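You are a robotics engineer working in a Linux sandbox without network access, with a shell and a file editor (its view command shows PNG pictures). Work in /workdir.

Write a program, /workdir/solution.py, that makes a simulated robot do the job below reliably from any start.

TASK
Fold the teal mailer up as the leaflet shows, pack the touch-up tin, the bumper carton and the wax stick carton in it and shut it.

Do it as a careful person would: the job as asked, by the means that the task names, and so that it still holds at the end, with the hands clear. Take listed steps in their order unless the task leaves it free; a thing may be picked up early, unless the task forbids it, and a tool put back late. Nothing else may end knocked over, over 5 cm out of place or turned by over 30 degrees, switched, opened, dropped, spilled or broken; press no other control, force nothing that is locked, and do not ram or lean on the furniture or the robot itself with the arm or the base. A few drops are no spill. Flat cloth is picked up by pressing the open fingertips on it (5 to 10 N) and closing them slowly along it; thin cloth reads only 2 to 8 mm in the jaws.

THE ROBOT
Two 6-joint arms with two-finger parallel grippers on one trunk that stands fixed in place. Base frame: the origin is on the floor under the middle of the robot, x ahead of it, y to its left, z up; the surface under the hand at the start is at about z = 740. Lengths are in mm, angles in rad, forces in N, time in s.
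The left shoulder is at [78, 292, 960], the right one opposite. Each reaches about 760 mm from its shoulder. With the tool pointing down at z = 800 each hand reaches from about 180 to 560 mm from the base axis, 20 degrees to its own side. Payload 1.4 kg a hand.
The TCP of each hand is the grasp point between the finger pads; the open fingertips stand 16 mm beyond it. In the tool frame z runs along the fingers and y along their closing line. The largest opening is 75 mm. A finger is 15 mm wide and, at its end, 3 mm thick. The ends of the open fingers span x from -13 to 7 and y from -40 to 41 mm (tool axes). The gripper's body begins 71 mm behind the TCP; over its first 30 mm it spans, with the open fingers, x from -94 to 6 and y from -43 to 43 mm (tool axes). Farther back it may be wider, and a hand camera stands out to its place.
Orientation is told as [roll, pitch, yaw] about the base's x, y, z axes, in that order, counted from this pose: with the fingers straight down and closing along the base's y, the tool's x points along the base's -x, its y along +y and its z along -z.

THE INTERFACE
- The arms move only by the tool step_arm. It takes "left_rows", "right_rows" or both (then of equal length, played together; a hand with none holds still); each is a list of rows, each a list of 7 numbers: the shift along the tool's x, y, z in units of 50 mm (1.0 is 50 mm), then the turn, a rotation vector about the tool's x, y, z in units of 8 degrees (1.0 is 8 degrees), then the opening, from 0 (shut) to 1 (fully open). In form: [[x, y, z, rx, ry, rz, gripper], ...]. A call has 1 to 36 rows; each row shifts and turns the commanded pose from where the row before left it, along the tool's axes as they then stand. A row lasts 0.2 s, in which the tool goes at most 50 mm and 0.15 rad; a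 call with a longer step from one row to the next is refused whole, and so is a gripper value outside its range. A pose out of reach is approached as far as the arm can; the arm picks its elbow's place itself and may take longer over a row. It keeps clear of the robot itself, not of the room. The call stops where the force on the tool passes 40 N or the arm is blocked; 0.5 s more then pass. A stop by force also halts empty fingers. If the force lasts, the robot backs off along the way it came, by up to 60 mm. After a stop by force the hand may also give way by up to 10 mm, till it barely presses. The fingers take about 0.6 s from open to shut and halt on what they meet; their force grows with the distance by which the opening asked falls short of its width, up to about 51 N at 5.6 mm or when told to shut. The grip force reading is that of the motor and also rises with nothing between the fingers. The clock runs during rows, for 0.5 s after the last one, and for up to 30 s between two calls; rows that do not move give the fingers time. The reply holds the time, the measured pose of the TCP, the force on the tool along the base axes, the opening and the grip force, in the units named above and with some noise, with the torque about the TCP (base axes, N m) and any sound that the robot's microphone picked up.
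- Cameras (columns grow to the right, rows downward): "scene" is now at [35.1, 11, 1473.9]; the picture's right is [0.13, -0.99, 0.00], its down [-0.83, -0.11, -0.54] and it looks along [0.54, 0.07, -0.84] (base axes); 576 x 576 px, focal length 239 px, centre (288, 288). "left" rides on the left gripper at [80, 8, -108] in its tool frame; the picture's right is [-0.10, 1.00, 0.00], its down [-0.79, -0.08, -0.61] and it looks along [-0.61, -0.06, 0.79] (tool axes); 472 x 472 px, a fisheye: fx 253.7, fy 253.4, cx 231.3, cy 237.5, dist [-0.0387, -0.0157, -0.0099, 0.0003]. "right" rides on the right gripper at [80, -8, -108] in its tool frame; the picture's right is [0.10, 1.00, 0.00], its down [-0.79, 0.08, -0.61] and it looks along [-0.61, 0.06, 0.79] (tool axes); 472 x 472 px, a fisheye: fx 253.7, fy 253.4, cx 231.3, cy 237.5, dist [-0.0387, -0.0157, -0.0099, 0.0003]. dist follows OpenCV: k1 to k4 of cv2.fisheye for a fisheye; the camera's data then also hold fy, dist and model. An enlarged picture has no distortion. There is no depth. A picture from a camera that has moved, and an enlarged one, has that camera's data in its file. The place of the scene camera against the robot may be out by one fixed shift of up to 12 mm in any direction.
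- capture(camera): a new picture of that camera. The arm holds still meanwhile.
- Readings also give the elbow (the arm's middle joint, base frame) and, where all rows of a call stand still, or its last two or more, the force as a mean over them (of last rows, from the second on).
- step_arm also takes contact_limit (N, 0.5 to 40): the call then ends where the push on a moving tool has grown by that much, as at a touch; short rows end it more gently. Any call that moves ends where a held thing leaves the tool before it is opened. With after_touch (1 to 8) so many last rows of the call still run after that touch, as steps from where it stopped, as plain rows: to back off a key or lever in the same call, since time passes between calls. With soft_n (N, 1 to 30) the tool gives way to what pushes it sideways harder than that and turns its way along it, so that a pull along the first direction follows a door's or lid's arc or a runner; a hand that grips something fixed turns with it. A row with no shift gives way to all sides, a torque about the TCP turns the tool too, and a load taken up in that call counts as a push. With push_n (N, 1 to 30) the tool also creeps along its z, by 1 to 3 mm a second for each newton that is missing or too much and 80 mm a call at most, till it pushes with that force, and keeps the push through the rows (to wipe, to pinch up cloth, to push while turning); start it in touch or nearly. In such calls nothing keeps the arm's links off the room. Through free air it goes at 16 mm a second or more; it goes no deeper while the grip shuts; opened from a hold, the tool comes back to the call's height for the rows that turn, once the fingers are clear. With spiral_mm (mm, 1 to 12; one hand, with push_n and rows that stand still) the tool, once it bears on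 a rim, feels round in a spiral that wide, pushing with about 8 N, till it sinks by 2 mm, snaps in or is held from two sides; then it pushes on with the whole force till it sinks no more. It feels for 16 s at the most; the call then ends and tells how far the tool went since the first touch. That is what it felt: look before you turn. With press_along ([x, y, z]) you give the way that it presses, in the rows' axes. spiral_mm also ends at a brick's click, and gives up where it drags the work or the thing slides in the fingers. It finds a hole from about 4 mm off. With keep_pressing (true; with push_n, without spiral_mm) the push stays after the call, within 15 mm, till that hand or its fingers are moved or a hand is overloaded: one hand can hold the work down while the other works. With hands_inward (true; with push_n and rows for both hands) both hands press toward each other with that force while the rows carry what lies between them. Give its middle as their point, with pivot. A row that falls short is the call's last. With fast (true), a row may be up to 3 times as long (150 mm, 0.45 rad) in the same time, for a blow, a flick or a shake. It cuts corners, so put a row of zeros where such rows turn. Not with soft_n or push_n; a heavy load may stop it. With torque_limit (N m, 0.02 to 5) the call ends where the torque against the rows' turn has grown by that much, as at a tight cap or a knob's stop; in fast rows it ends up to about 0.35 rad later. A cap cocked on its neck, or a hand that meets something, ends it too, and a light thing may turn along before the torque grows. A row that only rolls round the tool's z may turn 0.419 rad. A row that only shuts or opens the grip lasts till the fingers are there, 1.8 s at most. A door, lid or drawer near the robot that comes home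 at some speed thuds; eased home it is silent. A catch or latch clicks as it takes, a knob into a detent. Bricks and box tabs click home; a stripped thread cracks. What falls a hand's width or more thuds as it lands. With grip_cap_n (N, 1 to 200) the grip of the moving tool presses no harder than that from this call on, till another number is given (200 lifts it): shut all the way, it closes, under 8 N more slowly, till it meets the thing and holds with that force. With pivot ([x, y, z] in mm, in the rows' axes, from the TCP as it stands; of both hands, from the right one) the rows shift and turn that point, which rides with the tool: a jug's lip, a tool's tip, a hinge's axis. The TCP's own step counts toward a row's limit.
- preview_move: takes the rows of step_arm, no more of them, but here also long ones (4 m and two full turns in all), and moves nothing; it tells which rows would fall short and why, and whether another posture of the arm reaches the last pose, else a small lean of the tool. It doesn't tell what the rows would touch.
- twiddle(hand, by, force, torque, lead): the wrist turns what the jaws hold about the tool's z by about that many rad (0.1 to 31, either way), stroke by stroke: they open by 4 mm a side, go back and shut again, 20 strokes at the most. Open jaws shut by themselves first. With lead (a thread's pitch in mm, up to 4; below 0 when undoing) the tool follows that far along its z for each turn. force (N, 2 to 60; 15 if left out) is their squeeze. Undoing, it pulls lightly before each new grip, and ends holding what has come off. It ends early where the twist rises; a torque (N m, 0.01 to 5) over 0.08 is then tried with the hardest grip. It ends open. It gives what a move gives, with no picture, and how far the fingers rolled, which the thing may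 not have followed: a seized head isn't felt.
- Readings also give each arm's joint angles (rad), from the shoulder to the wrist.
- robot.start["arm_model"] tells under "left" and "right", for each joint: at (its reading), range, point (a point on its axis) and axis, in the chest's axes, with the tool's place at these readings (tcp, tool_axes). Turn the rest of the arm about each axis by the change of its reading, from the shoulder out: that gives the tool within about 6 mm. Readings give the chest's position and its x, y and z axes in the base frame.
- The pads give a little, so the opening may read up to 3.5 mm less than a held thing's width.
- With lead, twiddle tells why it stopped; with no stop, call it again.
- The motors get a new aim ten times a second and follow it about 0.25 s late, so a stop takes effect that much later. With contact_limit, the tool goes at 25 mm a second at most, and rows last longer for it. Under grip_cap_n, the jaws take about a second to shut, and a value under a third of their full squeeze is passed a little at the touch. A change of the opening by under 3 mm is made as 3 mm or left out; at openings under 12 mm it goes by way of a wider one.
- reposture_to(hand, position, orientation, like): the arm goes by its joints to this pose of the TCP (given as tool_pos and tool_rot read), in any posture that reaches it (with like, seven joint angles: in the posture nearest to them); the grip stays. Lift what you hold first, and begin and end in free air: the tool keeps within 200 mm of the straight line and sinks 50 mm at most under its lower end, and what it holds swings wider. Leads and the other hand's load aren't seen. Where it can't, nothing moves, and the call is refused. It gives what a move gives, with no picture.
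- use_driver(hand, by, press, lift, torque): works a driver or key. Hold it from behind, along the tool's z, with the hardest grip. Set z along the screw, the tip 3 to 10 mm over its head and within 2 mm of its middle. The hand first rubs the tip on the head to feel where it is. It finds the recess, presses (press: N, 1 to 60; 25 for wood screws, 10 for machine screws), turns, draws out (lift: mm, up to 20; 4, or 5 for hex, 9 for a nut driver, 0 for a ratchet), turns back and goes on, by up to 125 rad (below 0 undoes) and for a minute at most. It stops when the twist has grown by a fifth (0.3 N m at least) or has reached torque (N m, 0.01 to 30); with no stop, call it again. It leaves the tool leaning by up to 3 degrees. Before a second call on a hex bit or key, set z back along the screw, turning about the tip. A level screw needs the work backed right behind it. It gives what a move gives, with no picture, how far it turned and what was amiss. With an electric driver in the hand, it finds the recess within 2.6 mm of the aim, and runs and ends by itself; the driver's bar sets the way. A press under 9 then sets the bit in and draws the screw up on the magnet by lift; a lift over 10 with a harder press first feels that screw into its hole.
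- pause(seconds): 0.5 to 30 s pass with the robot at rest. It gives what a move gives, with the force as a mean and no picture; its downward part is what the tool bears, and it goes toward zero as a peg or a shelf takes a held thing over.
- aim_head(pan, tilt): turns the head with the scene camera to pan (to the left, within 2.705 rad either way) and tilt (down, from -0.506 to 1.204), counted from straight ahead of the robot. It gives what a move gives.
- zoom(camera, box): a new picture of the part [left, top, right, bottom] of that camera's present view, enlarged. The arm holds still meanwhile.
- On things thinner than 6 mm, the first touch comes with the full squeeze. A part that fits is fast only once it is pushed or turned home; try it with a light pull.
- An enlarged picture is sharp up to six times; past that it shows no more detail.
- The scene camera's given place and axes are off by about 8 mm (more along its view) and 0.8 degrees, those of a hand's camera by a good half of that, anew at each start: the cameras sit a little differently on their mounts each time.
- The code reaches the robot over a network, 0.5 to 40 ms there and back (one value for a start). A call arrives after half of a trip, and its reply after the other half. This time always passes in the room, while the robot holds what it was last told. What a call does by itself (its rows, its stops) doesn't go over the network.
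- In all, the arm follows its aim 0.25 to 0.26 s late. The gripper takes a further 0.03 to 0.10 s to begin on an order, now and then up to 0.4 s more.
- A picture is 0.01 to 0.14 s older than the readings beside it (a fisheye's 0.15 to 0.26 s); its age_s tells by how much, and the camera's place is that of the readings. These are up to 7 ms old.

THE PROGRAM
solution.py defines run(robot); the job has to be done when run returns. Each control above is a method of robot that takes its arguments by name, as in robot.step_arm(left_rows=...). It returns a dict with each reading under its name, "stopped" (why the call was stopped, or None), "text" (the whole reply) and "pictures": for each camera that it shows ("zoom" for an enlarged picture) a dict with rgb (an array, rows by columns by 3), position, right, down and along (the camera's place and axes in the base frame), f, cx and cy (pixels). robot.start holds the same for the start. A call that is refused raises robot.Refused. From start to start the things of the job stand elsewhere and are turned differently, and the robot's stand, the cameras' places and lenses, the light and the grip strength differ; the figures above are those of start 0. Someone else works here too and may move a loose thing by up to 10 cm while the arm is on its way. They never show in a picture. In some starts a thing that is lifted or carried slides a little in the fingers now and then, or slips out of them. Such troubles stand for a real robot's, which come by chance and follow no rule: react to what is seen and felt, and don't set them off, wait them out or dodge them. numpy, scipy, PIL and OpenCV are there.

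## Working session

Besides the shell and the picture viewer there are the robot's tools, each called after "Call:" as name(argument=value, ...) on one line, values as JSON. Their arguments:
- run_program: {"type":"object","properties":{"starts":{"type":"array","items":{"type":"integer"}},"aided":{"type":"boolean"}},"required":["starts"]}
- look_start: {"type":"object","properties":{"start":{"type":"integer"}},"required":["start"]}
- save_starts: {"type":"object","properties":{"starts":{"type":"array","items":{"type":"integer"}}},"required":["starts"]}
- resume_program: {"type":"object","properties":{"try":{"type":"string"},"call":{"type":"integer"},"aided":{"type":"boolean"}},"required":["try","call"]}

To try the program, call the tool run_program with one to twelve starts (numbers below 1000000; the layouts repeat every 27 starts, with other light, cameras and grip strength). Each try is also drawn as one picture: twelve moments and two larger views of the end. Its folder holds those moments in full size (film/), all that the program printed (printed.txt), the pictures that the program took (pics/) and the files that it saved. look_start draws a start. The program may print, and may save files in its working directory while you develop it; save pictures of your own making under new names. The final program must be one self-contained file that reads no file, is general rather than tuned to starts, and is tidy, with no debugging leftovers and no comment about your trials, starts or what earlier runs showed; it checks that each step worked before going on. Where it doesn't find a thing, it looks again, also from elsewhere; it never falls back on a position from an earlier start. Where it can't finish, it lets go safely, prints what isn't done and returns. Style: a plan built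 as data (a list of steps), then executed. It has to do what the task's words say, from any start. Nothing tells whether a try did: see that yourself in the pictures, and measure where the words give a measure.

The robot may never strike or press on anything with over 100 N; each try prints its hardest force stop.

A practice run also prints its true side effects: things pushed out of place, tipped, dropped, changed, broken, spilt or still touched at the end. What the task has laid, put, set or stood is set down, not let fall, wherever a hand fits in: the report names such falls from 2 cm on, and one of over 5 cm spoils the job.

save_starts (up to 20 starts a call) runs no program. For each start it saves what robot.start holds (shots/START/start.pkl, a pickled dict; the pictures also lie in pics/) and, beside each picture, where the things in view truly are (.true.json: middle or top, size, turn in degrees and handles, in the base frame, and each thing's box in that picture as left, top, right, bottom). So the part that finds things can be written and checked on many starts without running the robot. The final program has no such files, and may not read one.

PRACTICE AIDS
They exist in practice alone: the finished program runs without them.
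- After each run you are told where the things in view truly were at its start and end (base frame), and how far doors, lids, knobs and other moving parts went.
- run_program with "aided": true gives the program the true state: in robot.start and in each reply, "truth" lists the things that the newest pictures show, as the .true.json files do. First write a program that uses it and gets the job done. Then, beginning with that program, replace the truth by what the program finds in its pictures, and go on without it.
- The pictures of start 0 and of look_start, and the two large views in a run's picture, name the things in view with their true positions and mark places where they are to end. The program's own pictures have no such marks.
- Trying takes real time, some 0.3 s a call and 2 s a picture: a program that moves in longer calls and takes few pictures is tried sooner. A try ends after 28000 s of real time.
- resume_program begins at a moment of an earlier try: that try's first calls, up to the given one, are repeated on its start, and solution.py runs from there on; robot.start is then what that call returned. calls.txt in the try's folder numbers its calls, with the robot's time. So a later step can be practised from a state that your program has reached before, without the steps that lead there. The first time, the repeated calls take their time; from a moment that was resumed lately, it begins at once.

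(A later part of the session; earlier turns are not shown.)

```bash
cd /workdir; cat src/7_plan.py; cat dev.py
```

```text
# ---- The plan ----

Step = namedtuple('Step', 'stage name hold work done')


def bent(least, *creases):
    return lambda bot: all(bot.angles[name] >= least for name in creases)


def pressed(wall):
    """A wall that has been pressed hard enough stands nearly upright, and the table has bent its ears back."""
    return lambda bot: bot.angles[wall] >= 60 and bot.angles[f'right {wall} ear'] < -30


def edge_up(hand, panel, least):
    return lambda bot: edge_height(bot, hand, panel) >= least


def at_site(bot):
    return close(bot.mailer, bot.site, 25, 8)


def either(*checks):
    return lambda bot: any(check(bot) for check in checks)


def side_steps(hand, hold):
    stage = f'{hand} side'
    return [Step(stage, f'lift the {hand} side off the table', hold, (lift_edge, hand, 'inner', 15, 49, 24),
                 either(edge_up(hand, 'inner', 13), bent(15, f'{hand} outer'))),
            Step(stage, f'roll the {hand} side wall and latch it', hold, (roll_side, hand), lambda bot: hand in bot.latched)]


ON_WING = Anchor('left', (105, 186), aim(270, 15, 90), 50)
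ON_BASE = Anchor('left', (60, 0), aim(0, 27, 134), 0)
ON_FRONT = Anchor('left', (10, -72), aim(0, 24, 158), 0, force=20, approach=110)
ON_SIDE = Anchor('left', (210, 0), aim(270), 50)
ON_SIDE_HARD = Anchor('left', (174, 2), aim(0, 35, 180), 44, force=26, approach=110)
BETWEEN_WALLS = {hand: Anchor(hand, (50, 0), aim(0, 26, 180), 30, spread=OPEN) for hand in HANDS}
IN_BOX = {hand: Anchor(hand, (u, -18), aim(0, 17, 172), 0, approach=110) for hand, u in (('left', 55), ('right', 60))}
ON_TUCK = {hand: LidHold(hand) for hand in HANDS}
LIFT_LEFT, ROLL_LEFT = side_steps('left', IN_BOX['right'])

PLAN = [
    Step('blank', 'find the mailer and the things', None, (locate,), lambda bot: bot.near_limit is not None),
    Step('blank', 'lay the blank square', None, (square_up,), lambda bot: bot.site is not None and at_site(bot)),
    Step('blank', 'lift a wing off the table', ON_WING, (lift_edge, 'right', 'wing', 20, 50), edge_up('right', 'wing', 19)),
    Step('blank', 'raise the back wall', ON_BASE, (raise_back, 'right'), bent(35, 'back')),
    Step('walls', 'slide the blank forward', None, (make_space,), at_site),
    Step('walls', 'raise the front wall', ON_FRONT, (raise_front, 'right'), bent(15, 'front')),
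    Step('walls', 'crease the back wall', ON_SIDE, (crease_back, 'right'), pressed('back')),
    Step('walls', 'lean the lid back', ON_SIDE, (push_wing, 'right', 25, {'back': 72, 'wing': 20}),
         lambda bot: bot.angles['back'] < 88),
    Step('walls', 'crease the front wall', ON_SIDE_HARD, (crease_front, 'right'), pressed('front')),
    *[Step('left side', f'fold the {hand} {ear} in', BETWEEN_WALLS[OTHER[hand]], (fold_flap, hand, ear),
           bent(70, f'{hand} {ear}')) for hand in ('right', 'left') for ear in ('back ear', 'front ear')],
    LIFT_LEFT,
    Step('left side', 'stand the back wall upright', IN_BOX['right'], (straighten, 'left', 'back'), bent(84, 'back')),
    Step('left side', 'stand the front wall upright', IN_BOX['right'], (straighten, 'left', 'front'), bent(84, 'front')),
    ROLL_LEFT,
    Step('right side', 'push the right wing out of the way', IN_BOX['left'],
         (push_wing, 'right', 45, {'wing': -32, 'lid': -6}), lambda bot: bot.angles['right wing'] < 15),
    *side_steps('right', IN_BOX['left']),
    Step('packing', 'find the things', None, (locate,), lambda bot: len(bot.items) + len(bot.packed) == len(SIZES)),
    *[Step('packing', f'pack the {name}', None, (pack, name), lambda bot, name=name: name in bot.packed) for name in BERTHS],
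    *[Step('lid', f'fold the {hand} wing in', ON_TUCK[OTHER[hand]], (fold_flap, hand, 'wing'), bent(75, f'{hand} wing'))
      for hand in HANDS],
    Step('lid', 'bend the tuck flap', ON_TUCK['left'], (bend_tuck, 'left'), bent(30, 'tuck')),
    Step('lid', 'shut the lid', ON_TUCK['left'], (tuck_in, 'right'), bent(86, 'lid')),
]
TRIES = 4


def change_hold(bot, hold):
    """Ends the present hold, brings both hands to their sides of the mailer and takes the new hold."""
    if bot.hold:
        bot.go(OTHER[bot.hold.hand], READY, settle=0)
        bot.hold.release(bot)
    if bot.site is not None and at_site(bot):
        bot.go('both', READY, settle=0)
    bot.hold = hold
    if hold:
        hold.take(bot)


def perform(bot, step):
    if step.hold is not bot.hold or step.hold is None:
        change_hold(bot, step.hold)
    work, *arguments = step.work
    work(bot, *arguments)
    if not step.done(bot):
        raise Trouble('it does not look right')


def withdraw(bot, hand):
    """Opens a pinch, and draws a hand that is low back along its fingers."""
    arm = bot.arms[hand]
    tip = inv(DESK) @ arm.now @ pose(p=TIP)
    at, R = tip[:3, 3] * mirror(hand), mirror(hand)[:, None] * tip[:3, :3] * (1, SIDE[hand], 1)
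    if arm.gap > .5 and not (bot.carried and bot.carried.hand == hand):
        bot.go(hand, Way(at, R, arm.gap + 16 if arm.gap < 30 else OPEN), frame=DESK, settle=3, grip_cap_n=200)
    if at[2] < 260:
        bot.go(hand, Way(at - 40 * R[:, 2], R, step=8), Way(at - 110 * R[:, 2], R, step=15), frame=DESK)


def let_go(bot):
    """Frees both hands, the holding one last, and sets what is carried back where it came from."""
    holder, bot.hold = bot.hold and bot.hold.hand, None
    for hand in sorted(HANDS, key=lambda h: h == holder):
        with contextlib.suppress(Trouble, bot.robot.Refused):
            withdraw(bot, hand)
    if bot.carried:
        hand, _, frame, lean = bot.carried
        with contextlib.suppress(Trouble, bot.robot.Refused):
            bot.go(hand, item_way(130, lean), frame=frame)
            set_down(bot, frame)
            withdraw(bot, hand)
    for hand in HANDS:
        with contextlib.suppress(Trouble, bot.robot.Refused):
            bot.go(hand, ASIDE, frame=DESK)
        with contextlib.suppress(bot.robot.Refused):
            bot.reposture(hand, ASIDE, DESK)


def recover(bot):
    """Lets go, looks at everything afresh and restores the room to work in."""
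    let_go(bot)
    locate(bot, disturbed=bot.site is not None)
    if bot.site is not None and not bot.latched and not lies_flat(bot):
        clear(bot, [WORK_ZONE])
        if all(bot.angle(hand, 'outer') + bot.angle(hand, 'inner') < 25 for hand in HANDS):
            slide_to(bot, bot.site)


def execute(bot, plan):
    """Works through the plan and gives the steps that are left undone.

    After trouble it goes back to the beginning of that stage, and passes over the steps whose checks still hold.
    """
    index, reached, failures, troubled = 0, -1, Counter(), False
    while index < len(plan):
        step = plan[index]
        try:
            if troubled:
                recover(bot)
                index, troubled = next(i for i, other in enumerate(plan) if other.stage == step.stage), False
                continue
            if index > reached or not step.done(bot):
                reached = max(reached, index)
                perform(bot, step)
            index += 1
        except (Trouble, bot.robot.Refused) as trouble:
            print(f'Trouble in the step "{step.name}": {trouble}.')
            failures[step.name] += 1
            troubled = True
            if failures[step.name] == TRIES:
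                return plan[index:]
    return []


def run(robot):
    bot = Bot(robot)
    try:
        undone = execute(bot, PLAN)
    finally:
        let_go(bot)
    print('Not done: ' + '; '.join(step.name for step in undone) + '.' if undone else 'The mailer is packed and shut.')


# ======== development wrapper ========
import sys, pickle, traceback
from PIL import Image
np.set_printoptions(precision=1,suppress=True,linewidth=170,legacy='1.25')
_log=open('log.txt','w'); _trace=[]; DEV=dict(n=0,truth=[],tang={},told={},tM=None,f=0)
def log(*a): _log.write(' '.join(str(x) for x in a)+'\n'); _log.flush()
def abbr(k): return ''.join(w[0] for w in k.split()) if ' ' in k else k
def short(name): return name.replace('teal mailer ','').replace('wall top','top').replace(' wall','').replace('lid wing','wing').replace(' flap','')
class Spy:
    def __init__(s,r): s._r=r; s.start=r.start; s.Refused=r.Refused; s.note(r.start)
    def note(s,r):
        DEV['r']=r; t=DEV['truth']=r.get('truth',DEV['truth']); DEV['tang'].update({short(x['name']):x['now'] for x in t if 'now' in x})
        for x in t:
            if x['name']=='teal mailer': DEV['tM']=flat(*x['centre'][:2],x['yaw']); DEV['tilt']=x.get('tilt')
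            if x['name'][:3] in('tou','bum','wax'): DEV['tang'][x['name'][:3]]=f"{[int(c) for c in x['centre']]}{x['yaw']:.0f}"+(f"t{x['tilt']}" if x.get('tilt') else '')
    def __getattr__(s,k):
        def call(**a):
            r=getattr(s._r,k)(**a); DEV['n']+=1; s.note(r)
            odd=[k[:60]+':'+str(v)[:110] for k,v in r.items() if not('times;' in k or k.startswith(('taken','left_','right_','chest','head','left joints','right joints','stop')) or k in('text','clock','pictures','truth'))]
            if r.get('stopped') or odd: log('!!',DEV['n'],(r.get('stopped') or '').replace('; the commanded pose is now the measured one','')[:500].replace('the force on the tool passed its limit at 40 N','FORCE'),*odd)
            return r
        return call
def caller():
    f=sys._getframe(2)
    while f.f_code.co_name in('go','braced','move','firmly','<lambda>','look','<listcomp>','_w'): f=f.f_back
    return f'{f.f_code.co_name}:{f.f_lineno-f.f_code.co_firstlineno}'
def news():
    Z,last=DEV['tang'],DEV['told']; o=[]; M=DEV['tM']
    if M is not None: Z['m']=f"{M[:2,3].astype(int).tolist()}{yaw_of(M):.0f}"+(f"t{DEV['tilt']}" if DEV.get('tilt') else '')
    for k,x in sorted(Z.items()):
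        if (x!=last.get(k)) if isinstance(x,str) else abs(x-last.get(k,0))>=1: o.append(f'{k}{x}'.replace(' ','') if isinstance(x,str) else f'{abbr(k)}={x:.0f}'); last[k]=x
    return ' '.join(o)
def wrapped(owner,name):
    def deco(new):
        old=getattr(owner,name) if owner else globals()[name]
        def _w(*a,**k): return new(old,*a,**k)
        setattr(owner,name,_w) if owner else globals().__setitem__(name,_w)
    return deco
@wrapped(Bot,'move')
def _(old,b,paths,**k):
    who=caller()
    try: old(b,paths,**k)
    finally:
        hs=[h for h in paths if len(paths)==1 or not b.hold or h!=b.hold.hand]; F=b.mailer if b.mailer is not None and k.get('frame') is None else DESK
        log(f"[{DEV['n']}]",who,news(),*[f"| {h[0]} {np.round(apply(inv(F)@b.arms[h].now,b.arms[h].tip)*mirror(h)).astype(int).tolist()} e{np.round(b.miss(h,F)).astype(int).tolist()} g{b.arms[h].gap:.0f}".replace(', ',',') for h in hs],*[f"F{h[0]}{f:.0f}" for h in HANDS if (f:=norm(DEV['r'].get(h+'_wrist_force',0)))>DEV.get('fmin',29)])
        _trace.append(dict(n=DEV['n'],M=DEV['tM'] if DEV['tM'] is not None else b.mailer,ang={k:x for k,x in (DEV['tang'] or b.angles).items() if k in PANELS},q={h:(a.q,a.gap,a.chain.bias,a.chain.shift) for h,a in b.arms.items()}))
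@wrapped(None,'best_fit')
def _(old,*a): DEV['fit']=old(*a); return DEV['fit']
def overlay(v,G,ang):
    im=(255*(v.rgb/255)**.75).astype(np.uint8); im[~v.free]=im[~v.free]*.8; r=v.rim(panel_poses(G,ang)); d,ok=v.match(r.pixels,r.normals,3)
    for p,g,o in zip(r.pixels,ok&(abs(d)<1.3),v.usable(r.pixels)):
        if o: cv2.circle(im,tuple(p.astype(int)),1,(255,255,0) if g else (255,0,0),-1)
    return im
@wrapped(Bot,'observe')
def _(old,b,h,v,*a,**k):
    who=caller(); before=b.where(h); M=b.mailer; ang=dict(b.angles); ok=old(b,h,v,*a,**k); f=DEV['fit']; n=DEV['n']
    im=overlay(v,f.pose,f.angles); cv2.putText(im,f'{n} {h[0]} {who}',(3,16),0,.55,(255,255,255),1); Image.fromarray(im).save(f'v{n:03d}.jpg',quality=88)
    log(f'[{n}] see',h[0],who,f.matched.total(),round(agreement(f),2),'' if ok else 'REJECTED',b.where(h)-before,*([f"{abbr(c)}:{b.angles[c]:.0f}/{x:.0f}" for c,x in DEV['tang'].items() if c in PANELS and (abs(b.angles[c]-x)>3 or who.startswith('straigh') and c in('front','back') or who.startswith(('tuck_in','take_over','press_home')) and c in('lid','tuck','back'))] if DEV['tang'] else [f"{abbr(c)}~{x:.0f}" for c,x in b.angles.items() if abs(ang[c]-x)>2]))
    return ok
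@wrapped(None,'find_item')
def _(old,v,name,near=None):
    X=old(v,name,near); im=v.rgb.copy(); l,w,h=SIZES[name]; DEV['f']+=1
    if X is not None: cv2.polylines(im,[cv2.convexHull(v.pixels(apply(X,cuboid((-l/2,l/2),(-w/2,w/2),(0,h)))).astype(np.int32))],True,(0,255,0))
    Image.fromarray(im).save(f"f{DEV['n']:03d}{name[0]}.jpg",quality=92); log(f"[{DEV['n']}] find",name[:3],X is not None and (X[:2,3],round(yaw_of(X))),DEV['tang'].get(name[:3].replace('tin','tou'),'')); return X
@wrapped(None,'find_in_box')
def _(old,v,M,name):
    P=old(v,M,name); Image.fromarray(v.rgb).save(f"f{DEV['n']:03d}.jpg",quality=92); log(f"[{DEV['n']}] inbox",name[:3],P is not None and (len(P),P.min(0),P.max(0))); return P
@wrapped(None,'rescan')
def _(old,views,M,ang,cs):
    r=old(views,M,ang,cs)
    if cs: log('rescan',*[f"{abbr(c)}:{ang[c]:.0f}>{r[c]:.0f}/{DEV['tang'].get(c,np.nan):.0f}" for c in cs if abs(r[c]-ang[c])>2 or abs(r[c]-DEV['tang'].get(c,r[c]))>4])
    return r
@wrapped(None,'recover')
def _(old,b): log('RECOVER'); old(b); log('recovered',*[f"{abbr(c)}:{b.angles[c]:.0f}/{x:.0f}" for c,x in DEV['tang'].items() if c in PANELS and abs(b.angles[c]-x)>4])
HOLDS=[s.hold for s in PLAN]
class Done(Exception): pass
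@wrapped(None,'perform')
def _(old,b,step):
    i=PLAN.index(step); log('==',i,step.name)
    try: old(b,step)
    except Trouble as e:
        log('TROUBLE',i,e)
        if UPTO<99: raise Done()
        raise
    finally: pickle.dump(_trace,open('trace.pkl','wb'))
    if i in SHAKE: SHAKE.remove(i); raise Trouble('shake')
    d=dict(vars(b),robot=None,hold=b.hold and HOLDS.index(b.hold),arms={h:dict(vars(a),chain=vars(a.chain),motors=vars(a.motors)) for h,a in b.arms.items()})
    pickle.dump((d,DEV['n'],DEV['tang']),open(f'{i}.ck','wb')); log('SAVED',i,DEV['n'])
    if i==UPTO: raise Done()
def load(robot,path):
    b=Bot.__new__(Bot); d,DEV['n'],DEV['tang']=pickle.load(open(path,'rb')); vars(b).update(d); b.robot=robot; b.arms={}; b.hold=None if d['hold'] is None else HOLDS[d['hold']]
    b.angles.update(b.fast())
    for h,v in d['arms'].items():
        a=b.arms[h]=Arm.__new__(Arm); vars(a).update(v)
        for k in('chain','motors'): c=Chain.__new__(Chain); vars(c).update(v[k]); setattr(a,k,c)
    return b
@wrapped(None,'run')
def _(old,robot):
    robot=Spy(robot)
    try:
        b=load(robot,FROM) if FROM else Bot(robot); first=int(FROM.split('/')[-1][:-3])+1 if FROM else 0
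        undone=execute(b,PLAN[first:]); let_go(b)
        log('FINAL','UNDONE '+undone[0].name if undone else 'ok',f"lid~{b.angles['lid']:.0f}",*[f'{abbr(k)}={x:.0f}' for k,x in sorted(DEV['tang'].items()) if k.split()[-1] in('lid','tuck','wing','top')])
    except Done: pass
    except Exception: log('CRASH',traceback.format_exc()[-900:])
```

```bash
cd /workdir; cat src/1_geometry.py src/2_mailer.py src/4_robot.py
```

```text
"""Folds the teal mailer, packs the tin and the two cartons in it and shuts it.

The mailer is modelled as stiff panels joined by creases. Fitting that model to the teal outline in a picture gives
the mailer's place, the angles of its creases and the errors of the arm that carries the camera. One hand holds the
mailer while the other bends a panel past its goal, so that it springs back to a right angle. PLAN, at the end, lists
the steps and the check of each; after trouble the robot lets go, looks afresh and repeats what is not done.

Lengths are in mm, forces in N and angles in degrees (joint angles in rad). The mailer's frame has its origin under
the middle of the base, with u to the right, v towards the lid and z up. Moves are written for the right hand; the
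left hand takes their mirror image.
"""
import contextlib
import itertools
import math
import re
from collections import Counter, namedtuple

import cv2
import numpy as np
from numpy.linalg import inv, norm
from scipy.linalg import block_diag
from scipy.ndimage import binary_propagation, map_coordinates
from scipy.optimize import least_squares
from scipy.spatial.transform import Rotation

DEG = np.pi / 180
TABLE = 740
HANDS = ('left', 'right')
SIDE = {'left': -1, 'right': 1}
OTHER = {'left': 'right', 'right': 'left'}


class Trouble(Exception):
    """A step has not gone as planned."""


# ---- Geometry ----

DOWNWARD = np.diag([-1., 1., -1.])  # the tool's axes when it points straight down


def vec(*values):
    return np.array(values, float)


def cos_sin(angle):
    return vec(math.cos(angle * DEG), math.sin(angle * DEG))


def wrap(angle):
    return (angle + 180) % 360 - 180


def sweep(start, end, count):
    """`count` even steps from `start`, which is left out, to `end`."""
    return np.linspace(start, end, count + 1)[1:]


def mirror(hand):
    return vec(SIDE[hand], 1, 1)


def skew(a):
    return np.array([[0, -a[2], a[1]], [a[2], 0, -a[0]], [-a[1], a[0], 0]])


def rotation(rotvec):
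    angle = norm(rotvec)
    K = skew(rotvec / max(angle, 1e-12))
    return np.eye(3) + math.sin(angle) * K + (1 - math.cos(angle)) * K @ K


def rotvec_of(X):
    return Rotation.from_matrix(X[:3, :3]).as_rotvec()


def turn(axis, angle):
    return rotation(np.eye(3)['xyz'.index(axis)] * angle * DEG)


def from_axes(axes):
    """The rotation that is nearest to three rounded axes."""
    return Rotation.from_matrix(np.array(axes, float).T).as_matrix()


def aim(camera, lean=0, towards=0):
    """A tool orientation: its camera stands at one azimuth, and its fingers lean from straight down towards another."""
    c, s = cos_sin(towards)
    return rotation(vec(s, -c, 0) * lean * DEG) @ turn('z', camera - 180) @ DOWNWARD


def pose(R=np.eye(3), p=(0, 0, 0)):
    X = np.eye(4)
    X[:3, :3], X[:3, 3] = R, p
    return X


def apply(X, points):
    return np.asarray(points, float) @ X[:3, :3].T + X[:3, 3]


def blend(X, Y, t):
    return pose(X[:3, :3] @ rotation(t * rotvec_of(inv(X) @ Y)), X[:3, 3] + t * (Y[:3, 3] - X[:3, 3]))


def flat(x, y, yaw):
    """The pose of something that lies on the table."""
    return pose(turn('z', yaw), (x, y, TABLE))


def yaw_of(X):
    return math.atan2(X[1, 0], X[0, 0]) / DEG


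def close(X, Y, distance, angle):
    return norm(X[:2, 3] - Y[:2, 3]) < distance and abs(wrap(yaw_of(X) - yaw_of(Y))) < angle


def cuboid(xs, ys, zs):
    return np.array(list(itertools.product(xs, ys, zs)), float)


def cylinder(a, b, radius, sides=8):
    a, b = vec(*a), vec(*b)
    axis = (b - a) / norm(b - a)
    e = np.cross(axis, (.3, .5, .8))
    ring = np.array([cos_sin(360 * i / sides) for i in range(sides)]) @ (e, np.cross(axis, e)) * radius / norm(e)
    return np.vstack([a + ring, b + ring])


DESK = flat(0, 0, -90)  # the table in front of the robot, with axes like those of a mailer that lies square to it


# ---- The mailer ----

Panel = namedtuple('Panel', 'parent crease outward outline')
HALF_CARD = 1.35  # half the card's thickness


def mirrored(outline):
    return [(-u, v) for u, v in outline[::-1]]


def blank():
    """The panels as they lie in the flat blank: each has a point on its crease and the direction from there into it."""
    def both(outline):
        return outline + mirrored(outline)

    notch = [(6, -116), (10, -120), (11, -125.3)]
    corner = [(88, 276), (86, 285.5), (81, 292.5), (74, 296.5), (66, 298)]
    tabs = [(247.5, -42), (251, -40), (251, -20), (247.5, -18), (247.5, 18), (251, 20), (251, 40), (247.5, 42)]
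    curve = [(100, 128.8), (110, 132.6), (120, 138.3), (130, 146.8), (140, 157.5)]
    panels = {
        'base': Panel(None, (0, 0), (0, 1), both([(103.4, -56.4), (103.4, 56.5)])),
        'front': Panel('base', (0, -56.4), (0, -1), [(0, -114.5)] + both(notch + [(100, -125.3), (100, -56.4)])),
        'back': Panel('base', (0, 56.5), (0, 1), both([(100, 56.5), (100, 125.5)])),
        'lid': Panel('back', (0, 125.5), (0, 1), both([(92.4, 125.5), (92.4, 235)])),
        'tuck': Panel('lid', (0, 235), (0, 1), both([(88, 235)] + corner)),
    }
    right_side = (
        ('front ear', 'front', [(100, -123.5), (129, -121.5), (153, -107), (153, -64), (149.5, -60.3), (100, -60.3)]),
        ('back ear', 'back', [(100, 60.3), (149.5, 60.3), (153, 64), (153, 107), (129, 121.5), (100, 123.5)]),
        ('outer', 'base', [(103.4, -57), (110, -58), (172.2, -58), (172.2, 58), (110, 58), (103.4, 57)]),
        ('top', 'outer', [(172.2, -56), (179.2, -54), (179.2, 54), (172.2, 56)]),
        ('inner', 'top', [(179.2, -54), (247.5, -51), *tabs, (247.5, 51), (179.2, 54)]),
        ('wing', 'lid', [(92.4, 128), *curve, (152.5, 174), (152.5, 207.5), (92.4, 229)]),
    )
    for hand, side in SIDE.items():
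        for name, parent, outline in right_side:
            panels[f'{hand} {name}'] = Panel(parent if parent in panels else f'{hand} {parent}',
                                             (side * outline[0][0], 0), (side, 0),
                                             outline if side > 0 else mirrored(outline))
    return panels


PANELS = blank()
CREASES = list(PANELS)[1:]  # a crease has the name of the panel beyond it
CORNERS = {name: np.array([(u, v, 0) for u, v in panel.outline], float) for name, panel in PANELS.items()}
OUTLINE = np.vstack(list(CORNERS.values()))
SLOTS = [np.array([(95, 18), (100, 18), (100, 42), (95, 42)]) * (su, sv) for su in (1, -1) for sv in (1, -1)]


def sided(hand, values):
    """Completes names such as 'wing' with the hand's side."""
    return {name if name in PANELS else f'{hand} {name}': x for name, x in values.items()}


def crease_axis(name):
    u, v = PANELS[name].outward
    return vec(v, -u, 0)


def fold(angles):
    """For each panel, the pose that takes its points from the flat blank into the folded mailer."""
    poses = {'base': pose(p=(0, 0, HALF_CARD))}
    for name in CREASES:
        R, point = rotation(crease_axis(name) * angles.get(name, 0) * DEG), vec(*PANELS[name].crease, 0)
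        poses[name] = poses[PANELS[name].parent] @ pose(R, point - R @ point)
    return poses


def hangs_on(name, crease):
    return name == crease or name != 'base' and hangs_on(PANELS[name].parent, crease)


def raster(name):
    """A panel's area in the flat blank, on a grid of 1 mm."""
    corners = np.round((CORNERS[name][:, :2] + 310) * 8).astype(np.int32)
    return cv2.fillPoly(np.zeros((620, 620), np.uint8), [corners], 1, shift=3)


def cell(points):
    index = np.clip(points[..., :2] + 310.5, 0, 619).astype(int)
    return index[..., 1], index[..., 0]


def rim_points():
    """Points along the panels' edges and the slots, each with the number of its panel and its outward normal."""
    rows = []
    for number, (name, panel) in enumerate(PANELS.items()):
        for loop, sign in [(np.array(panel.outline), 1)] + [(slot, -1) for slot in SLOTS if name == 'base']:
            ends = np.roll(loop, -1, 0)
            sign *= np.sign(np.sum(loop[:, 0] * ends[:, 1] - loop[:, 1] * ends[:, 0]))
            for a, b in zip(loop, ends):
                length = norm(b - a)
                along, count = (b - a) / length, max(1, int((length - 3) / 4)) * (length >= 6)
                for i in range(count):
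                    u, v = a + along * ((i + .5) / count * (length - 3) + 1.5)
                    if not (abs(u) > 246 and 16 < abs(v) < 44):  # the tabs vanish in the slots
                        rows.append((number, u, v, 0, sign * along[1], -sign * along[0], 0))
    rows = np.array(rows)
    return rows[:, 0].astype(int), rows[:, 1:4], rows[:, 4:]


MOVED_BY = np.array([[hangs_on(name, crease) for crease in CREASES] for name in PANELS])
AREAS = np.array([raster(name) for name in PANELS])
RIM_PANEL, RIM_POINT, RIM_NORMAL = rim_points()
RIM_IS_CUT = ~AREAS.any(0)[cell(RIM_POINT + 1.6 * RIM_NORMAL)] | (np.abs(RIM_POINT[:, :2]) < (101, 45)).all(1)


def ray_hits(poses, points):
    """For each panel and each ray from the origin through a point: the share of the way at which they meet, or inf."""
    into = inv(poses)
    origin, ray = into[:, None, :3, 3], np.einsum('kij,nj->kni', into[:, :3, :3], points)
    share = -origin[..., 2] / (ray[..., 2] + 1e-12)
    on_panel = AREAS[(np.arange(len(poses))[:, None], *cell(origin + share[..., None] * ray))] > 0
    return np.where(on_panel & (share > 0), share, np.inf)


# ---- The arms ----

TIP = vec(2, 0, 16)  # the end of the shut fingers, in the tool's frame
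OPEN = 75
FINGERTIP = vec(5.3, 39, 14.6)  # the corner of an open finger that the hand's camera sees, and its outlines in pixels
FINGERTIP_OUTLINES = {-1: [(-19, 27), (-2.2, 1.3), (0, 0), (2.4, 1.5), (6.7, 17), (7.2, 40)],
                      1: [(0, 40), (-2.9, 8), (-2.3, 1.5), (0, 0), (2.3, 1.3), (22, 28.5)]}


class Chain:
    """The kinematics of an arm, with errors of its joints' readings (`bias`) and of its place (`shift`)."""

    def __init__(self, model, chest):
        self.joints = [i for i, (low, high) in enumerate(model['range']) if high > low]
        self.zero, self.limits, points, axes = (np.array(model[key])[self.joints]
                                                for key in ('at', 'range', 'point', 'axis'))
        self.points, self.axes = points + chest, axes / norm(axes, axis=1)[:, None]
        self.tool = pose(from_axes(model['tool_axes']), np.add(model['tcp'], chest))
        self.comfortable = self.limits[:, 0] + vec(3, 3, 27, 3, 3, 3) * DEG, self.limits[:, 1] - 3 * DEG
        self.bias, self.shift = np.zeros(6), np.zeros(3)

    def forward(self, q):
        """The tool's pose, its Jacobian and a point on each joint's axis."""
        X, axes, points = pose(p=self.shift), [], []
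        for axis, point, angle in zip(self.axes, self.points, q + self.bias - self.zero):
            axes.append(X[:3, :3] @ axis)
            points.append(apply(X, point))
            R = rotation(axis * angle)
            X = X @ pose(R, point - R @ point)
        X, axes, points = X @ self.tool, np.array(axes), np.array(points)
        return X, np.vstack([np.cross(axes, X[:3, 3] - points).T, axes.T]), points

    def inverse(self, goal, q, tip=(0, 0, 0), limited=True):
        """Joint angles for a pose and the error left. Out of reach, the point `tip` keeps its place and the tool leans."""
        low, high = self.comfortable if limited else (q - 9, q + 9)
        q, weights = np.clip(q, low, high), vec(1, 1, 1, 40, 40, 40)
        for _ in range(60):
            X, J, _ = self.forward(q)
            error = np.r_[apply(goal, tip) - apply(X, tip), rotvec_of(goal @ inv(X))]
            J = np.vstack([J[:3] - skew(X[:3, :3] @ tip) @ J[3:], J[3:]]) * weights[:, None]
            for _ in range(4):
                step = np.linalg.solve(J.T @ J + np.eye(6), J.T @ (weights * error))
                stuck = (q <= low) & (step < 0) | (q >= high) & (step > 0)
                if not stuck.any():
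                    break
                J[:, stuck] = 0
            q = np.clip(q + step * min(1, .3 / (np.abs(step).max() + 1e-12)), low, high)
            if np.abs(step).max() < 1e-4:
                break
        return q, norm(np.r_[error[:3], error[3:] / DEG])


def hand_parts(hand, gap):
    """The gripper as convex bodies in the tool's frame."""
    side = -SIDE[hand]
    sections = [cuboid(xs, (gap / 2, gap / 2 + thickness), (z,)) for xs, thickness, z in
                (((-2, 5), 3, 16), ((-32, 6), 10, -28), ((-62, 6), 24, -57), ((-82, 6), 24, -57), ((-82, 6), 24, -71))]
    fingers = [np.vstack(sections[k:k + 2]) * (1, sign, 1) for sign in (1, -1) for k in (0, 1, 3)]
    body = [cuboid((-88, 5), (-43, 43), (-68, -88)), cylinder((-43.5, 0, -88), (-43.5, 0, -190), 29)]
    camera = [cylinder((-20, 0, -132), (85, 8 * side, -118), 6, 4),
              cuboid((-12, 12), (-12, 12), (-24, 0)) @ turn('y', -37.7).T + (80, 8 * side, -108)]
    return fingers + body, camera + [cuboid((-94, -65), (-13, 13), (-85, -112))]


class Way:
    """A waypoint of the right hand; the left hand takes its mirror image.

    The tool's point `tip` goes to `at`, by `step` in a row at most. There the tool has the orientation `R` and the
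    opening `gap` (None: as before) and exerts `force`, and the card's `creases` should have the given angles.
    """

    def __init__(self, at, R, gap=None, force=(0, 0, 0), tip=TIP, creases=None, step=25):
        self.at, self.R, self.gap, self.force, self.tip = vec(*at), R, gap, vec(*force), vec(*tip)
        self.creases, self.step = creases or {}, step

    def moved(self, shift, step=25):
        return Way(self.at + shift, self.R, self.gap, tip=self.tip, step=step)

    def of(self, hand):
        """The pose of the tip, the tip in the tool's frame and the force, for this hand."""
        across, tool = mirror(hand), vec(1, SIDE[hand], 1)
        return pose(across[:, None] * self.R * tool, self.at * across), self.tip * tool, self.force * across


class Arm:
    """One arm. Its soft joints are sent ahead of their goal by what friction, weight and the wanted force take."""

    STIFFNESS = vec(80, 80, 80, 12, 10, 10) * 1000  # N mm per rad

    def __init__(self, hand, start):
        self.hand, side = hand, -SIDE[hand]
        self.motors, self.chain = (Chain(start['arm_model'][hand], start['chest position']) for _ in range(2))
        self.mount = pose(from_axes([(-.097 * side, .995, 0), (-.787, -.077 * side, -.612), (-.609, -.06 * side, .791)]),
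                          (80, 8 * side, -108))
        self.calibrated = False
        self.read(start)
        self.home = self.goal = self.q
        self.sent, self.opening, self.tip = self.now, self.gap, TIP
        self.lead, self.load = np.zeros(6), np.zeros(3)

    @property
    def now(self):
        return self.chain.forward(self.q)[0]

    @property
    def wanted(self):
        return self.chain.forward(self.goal)[0]

    def read(self, reply):
        R = Rotation.from_euler('xyz', reply[f'{self.hand}_tool_rot']).as_matrix() @ DOWNWARD
        rough = np.array(reply[f'{self.hand}_joint angles'])[self.motors.joints]
< truncated lines 361-403 >
... points = self.chain.forward(self.q if q is None else q)
        seen, unseen = ([apply(X, part) for part in parts] for parts in hand_parts(self.hand, self.gap if gap is None else gap))
        wrist, pitch_axis, yaw_axis = apply(X, (-43.5, 0, -185)), J[3:, 3], J[3:, 4]
        out = yaw_axis * np.sign((wrist - points[3]) @ yaw_axis)
        return seen, unseen + [cylinder(wrist + 32 * out, wrist + 92 * out, 36) + 6 * X[:3, 2],
                               cylinder(wrist - 45 * out, wrist + 45 * out, 25),
                               cylinder(points[3] - 33 * pitch_axis, points[3] + 33 * pitch_axis, 33),
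                               cylinder(points[2], points[3], 30), cylinder(points[1], points[2], 35)]

    def parts_at(self, way, frame):
        """The corners of the forearm and hand at a waypoint; None if that is out of reach or too near the stand."""
        X, tip, _ = way.of(self.hand)
        q, error = self.chain.inverse(frame @ X @ pose(p=-tip), self.home, tip)
        corners = np.vstack(sum(self.parts(q, OPEN), [])[:-1])
        return corners if error < 1 and not ((corners[:, 0] < 197) & (corners[:, 2] < 920)).any() else None

    def calibrate(self, picture):
        """Corrects the camera's place on the hand by where it shows the open fingertips."""
        view, side = View(picture, self.mount), -SIDE[self.hand]
        shade = np.log(cv2.GaussianBlur(view.rgb[..., 1].astype(np.float32), (0, 0), .6) + 10)
        tips, pixels, clearness = np.array([FINGERTIP * (1, sign, 1) for sign in (-1, 1)]), [], []
        for sign, pixel in zip((-1, 1), view.pixels(tips)):
            points, normals = [], []
            for a, b in itertools.pairwise(np.array(FINGERTIP_OUTLINES[sign * side]) * (side, 1)):
                count = int(min(norm(b - a) / 2 + 3, 10))
                points += [a + (b - a) * (i + .5) / count for i in range(count)]
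                normals += [(b - a)[::-1] * (side, -side) / norm(b - a)] * count
            for span, step in ((20, 1), (1, .1)):
                trials = pixel + np.array(list(itertools.product(np.arange(-span, span + .01, step), repeat=2)))
                edge = trials[:, None] + points
                score = np.clip(view.sample(shade, edge + normals) - view.sample(shade, edge - normals), -.2, .9).mean(1)
                pixel = trials[score.argmax()]
            pixels.append(pixel)
            clearness.append(score.max())
        fit = least_squares(lambda shift: (view.pixels(tips - shift) - pixels).ravel(), np.zeros(3))
        if min(clearness) > .25 and np.abs(fit.fun).max() < 1.5:
            self.mount, self.calibrated = pose(p=fit.x) @ self.mount, True


# ---- The robot and what it knows ----

class Bot:
    """Moves and looks. A Kalman filter holds the errors of the mailer's place (3) and of each arm (6 joints, 3 shifts)."""

    def __init__(self, robot):
        self.robot = robot
        self.arms = {hand: Arm(hand, robot.start) for hand in HANDS}
        for hand, arm in self.arms.items():
            arm.calibrate(robot.start['pictures'][hand])
        self.head_error = np.eye(4)
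        self.errors = np.zeros(21)
        self.covariance = np.diag(np.r_[1, 1, .01, np.tile(np.r_[vec(.7, 1, 1, 3, 3, 4) * DEG, 6, 4, 3], 2)] ** 2)
        self.mailer, self.angles = None, dict.fromkeys(CREASES, 0.)
        self.site = None  # where the mailer is to lie
        self.near_limit = self.far_limit = None  # the table is known to be free between these distances
        self.items, self.packed, self.latched = {}, set(), set()
        self.hold = self.carried = None
        self.clicks = 0

    def where(self, hand):
        """The hand's tip in the mailer's frame, in the right hand's terms."""
        arm = self.arms[hand]
        return apply(inv(self.mailer) @ arm.now, arm.tip) * mirror(hand)

    def miss(self, hand, frame=None):
        """How far the hand's tip is from its goal, in the right hand's terms."""
        arm, frame = self.arms[hand], self.mailer if frame is None else frame
        return (apply(arm.now, arm.tip) - apply(arm.wanted, arm.tip)) @ frame[:3, :3] * mirror(hand)

    def angle(self, hand, crease):
        return self.angles[crease if crease in PANELS else f'{hand} {crease}']

    def shape(self, hand, panel, **creases):
        """The pose of a panel in the right hand's terms, with some creases at other angles than now."""
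        name, = sided(hand, {panel: None})
        flip = pose(np.diag(mirror(hand)))
        return flip @ fold({**self.angles, **sided(hand, creases)})[name] @ flip

    def take(self, reply):
        self.clicks += str(reply.get('heard')).count('click')
        for arm in self.arms.values():
            arm.read(reply)

    def wait(self, seconds):
        self.take(self.robot.pause(seconds=seconds))

    def go(self, hand, *ways, **how):
        """Moves one hand, or 'both' alike, through waypoints."""
        self.move({h: ways for h in HANDS if hand in (h, 'both')}, **how)

    def move(self, paths, frame=None, settle=1, trim=0, **options):
        """Moves the hands through their waypoints in step, rests for `settle` rows and trims up to `trim` times."""
        frame, commands = self.mailer if frame is None else frame, {hand: [] for hand in paths}
        for ways in zip(*paths.values()):
            legs, rows = [], 1
            for hand, way in zip(paths, ways):
                arm = self.arms[hand]
                X, arm.tip, force = way.of(hand)
                start, end = arm.wanted @ pose(p=arm.tip), frame @ X
                rows = max(rows, math.ceil(norm(end[:3, 3] - start[:3, 3]) / way.step - .01),
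                           math.ceil(norm(rotvec_of(inv(start) @ end)) / DEG / 6 - .01))
                legs.append((arm, start, end, arm.opening if way.gap is None else way.gap, frame[:3, :3] @ force))
                self.angles.update(sided(hand, way.creases))
            for arm, start, end, gap, force in legs:
                for t, opening, load in zip(sweep(0, 1, rows), sweep(arm.opening, gap, rows), sweep(arm.load, force, rows)):
                    arm.opening, arm.load = opening, load
                    commands[arm.hand].append(arm.follow(blend(start, end, t) @ pose(p=-arm.tip)))
        self.send({hand: rows + rows[-1:] * settle for hand, rows in commands.items()}, **options)
        for _ in range(trim):
            if astray := [hand for hand in paths if norm(self.miss(hand, frame)) > 1]:
                self.send({hand: [self.arms[hand].trim()] * 2 for hand in astray})

    def send(self, commands, **options):
        """Plays equally long lists of commanded poses and openings, as rows that the robot accepts."""
        done, count = 0, len(next(iter(commands.values())))
        while done < count:
            rows, sent, numbers = {h: [] for h in commands}, {h: [self.arms[h].sent] for h in commands}, []
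            while done < count and len(numbers) < 36:
                moves = {hand: inv(sent[hand][-1]) @ commands[hand][done][0] for hand in commands}
                parts = math.ceil(max(max(norm(X[:3, 3]) / 49, norm(rotvec_of(X)) / .148, .1) for X in moves.values()))
                for hand, X in moves.items():
                    shift, twist = X[:3, 3] / parts, rotvec_of(X) / parts
                    sent[hand].append(sent[hand][-1] @ pose(rotation(twist), shift))
                    rows[hand].append(np.r_[shift / 50, twist / (8 * DEG), np.clip(commands[hand][done][1] / OPEN, 0, 1)].tolist())
                numbers.append(done)
                done += parts == 1
            reply = self.robot.step_arm(**{f'{hand}_rows': x for hand, x in rows.items()}, **options)
            self.take(reply)
            stop, fell_short = reply['stopped'] or '', self.note_sent(reply, sent)
            if 'left the tool' in stop:  # card that springs from the fingers ends a call too
                done = min(numbers[int(re.search(r'row (\d+)', stop)[1]) - 1] + 1, count - 1)
            elif stop or fell_short:
                for hand, arm in self.arms.items():
                    if hand in commands or f'({hand} hand)' in stop:
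                        arm.halt()
                raise Trouble('a hand was held up')

    def note_sent(self, reply, sent):
        """Keeps track of the pose that each arm was last told; true if a row fell short."""
        reports = {hand: re.search(r'row (\d+):.*?short by ([\d.]+) mm and ([\d.]+) rad',
                                   reply.get(f'{hand} hand out of reach, approached as far as the arm can', ''))
                   for hand in sent}
        last = min(int(report[1]) if report else len(sent[hand]) - 1 for hand, report in reports.items())
        for hand, report in reports.items():
            arm, (before, after) = self.arms[hand], sent[hand][last - 1:last + 1]
            if report and int(report[1]) == last:
                shift, twist = norm(after[:3, 3] - before[:3, 3]), norm(rotvec_of(inv(before) @ after)) + 1e-9
                missing = float(report[2]) / shift if shift > 100 * twist else float(report[3]) / twist
                after = blend(before, after, max(1 - missing, 0))
            arm.sent = after
        for hand, arm in self.arms.items():
            if reply['stopped'] and (hand in sent or f'({hand} hand)' in reply['stopped']):
                arm.sent = arm.motors.forward(arm.q)[0]
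        return any(reports.values())

    def reposture(self, hand, way, frame):
        """Sends an arm to a waypoint by its joints; whatever stopped it before, its command is then known again."""
        arm = self.arms[hand]
        X, arm.tip, arm.load = way.of(hand)
        arm.goal = arm.chain.inverse(frame @ X @ pose(p=-arm.tip), arm.home, arm.tip)[0]
        arm.lead = np.mean(arm.lag(), 0)
        sent, like = arm.command()[0], np.zeros(7)
        like[arm.motors.joints] = arm.goal
        orientation = Rotation.from_matrix(sent[:3, :3] @ DOWNWARD).as_euler('xyz')
        self.take(self.robot.reposture_to(hand=hand, position=sent[:3, 3].tolist(), orientation=orientation.tolist(),
                                          like=like.tolist()))
        arm.sent = sent

    def view(self, hand):
        """A new picture from a hand's camera."""
        arm, picture = self.arms[hand], self.robot.capture(camera=hand)['pictures'][hand]
        if not arm.calibrated and arm.gap > OPEN - 1:
            arm.calibrate(picture)
        return View(picture, arm.now @ arm.mount, sum(self.arms[OTHER[hand]].parts(), []), arm.parts()[0])

    def head_view(self, centre, half_width):
        """A new enlarged picture from the head, of so many pixels to either side of a point."""
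        whole = self.robot.capture(camera='scene')['pictures']['scene']
        u, v = View(whole, self.head_error @ camera_pose(whole)).pixels(centre)
        box = np.clip([u - half_width, v - half_width, u + half_width, v + half_width], 0, len(whole['rgb']))
        picture = self.robot.zoom(camera='scene', box=box.tolist())['pictures']['zoom']
        parts = [part for arm in self.arms.values() for part in sum(arm.parts(), [])]
        return View(picture, self.head_error @ camera_pose(picture), parts)

    def align_head(self, view):
        """Corrects the head camera's pose by where it shows the mailer."""
        fit = refine(view, inv(view.pose) @ self.mailer, np.diag(np.repeat([12, DEG], 3) ** 2), self.angles, self.slack())
        if agreement(fit) > .45:
            corrected = self.mailer @ inv(fit.pose)
            self.head_error, view.pose = corrected @ inv(view.pose) @ self.head_error, corrected

    def slack(self):
        return {name: .5 if abs(angle) < 1 else 1 if name in self.fast() else 3 for name, angle in self.angles.items()}

    def fast(self):
        """The creases that latched side walls hold fast, with their angles."""
        held = {'outer': 90, 'top': 81, 'inner': 99, 'front ear': 90, 'back ear': 90, 'front': 89.5, 'back': 89}
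        return {name: angle for hand in self.latched for name, angle in sided(hand, held).items()}

    def doubt(self, distance, angle):
        self.covariance[:3, :3] += np.diag(vec(distance, distance, angle * DEG) ** 2)

    def place(self, mailer):
        """Takes a rough pose for the mailer and forgets the last one."""
        self.mailer, self.covariance[:3], self.covariance[:, :3] = mailer, 0, 0
        self.doubt(15, 2)

    def look(self, hand, loose=(), moved=1.5):
        """Looks at the mailer with a hand's camera, and searches round it if it is not as expected."""
        if not self.observe(hand, self.view(hand), loose, moved, enough=.6):
            view, expected = self.view(hand), self.mailer
            found = search(view, self.angles, expected, 130, 30)
            if not self.observe(hand, view, loose, 2 * moved, start=found) or not close(self.mailer, expected, 25, 8):
                raise Trouble('the mailer is not as expected')

    def observe(self, hand, view, loose=(), moved=1.5, start=None, enough=.45):
        """Corrects the mailer's place, its creases and the arm's errors by a picture; false if they do not fit it.

        `loose` tells by how many degrees some creases may be off, and `moved` how far the mailer may have slid.
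        """
        arm, slack = self.arms[hand], {**self.slack(), **sided(hand, dict(loose))}
        own = slice(3, 12) if hand == 'left' else slice(12, 21)
        self.doubt(moved, moved / 3)
        tool, J, _ = arm.chain.forward(arm.q)
        back = view.pose[:3, :3].T

        def twist_about(point):
            return np.block([[back, -back @ skew(view.pose[:3, 3] - point)], [0 * back, back]])

        H = np.zeros((6, 21))
        H[:, :3] = twist_about(self.mailer[:3, 3])[:, [0, 1, 5]]
        H[:, own] = -twist_about(tool[:3, 3]) @ np.c_[J, np.eye(6, 3)]
        backlash = twist_about(apply(tool, TIP)) * np.repeat([1.3, .4 * DEG], 3)
        spread = H @ self.covariance @ H.T + backlash @ backlash.T
        fit = best_fit(view, self.mailer, spread, self.angles, slack, start)
        if agreement(fit) < enough:
            return False
        gain = self.covariance @ H.T @ inv(spread)
        change = gain @ fit.twist
        self.covariance -= gain @ (spread - fit.covariance) @ gain.T
        self.errors += change
        self.mailer = flat(*(self.mailer[:2, 3] + change[:2]), yaw_of(self.mailer) + change[2] / DEG)
        for each, part in zip(self.arms.values(), change[3:].reshape(2, 9)):
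            each.chain.bias, each.chain.shift = each.chain.bias + part[:6], each.chain.shift + part[6:]
        # Whatever the filter leaves unexplained is taken up by the shift, so that the tip is right where it is now.
        arm.chain.shift = self.errors[own][6:].copy()
        arm.chain.shift += apply(self.mailer @ inv(arm.mount @ fit.pose), arm.tip) - apply(arm.now, arm.tip)
        self.angles.update({name: fit.angles[name] for name in CREASES
                            if slack[name] > 1 and fit.spread[name] < .7 * slack[name]})
        return True
```

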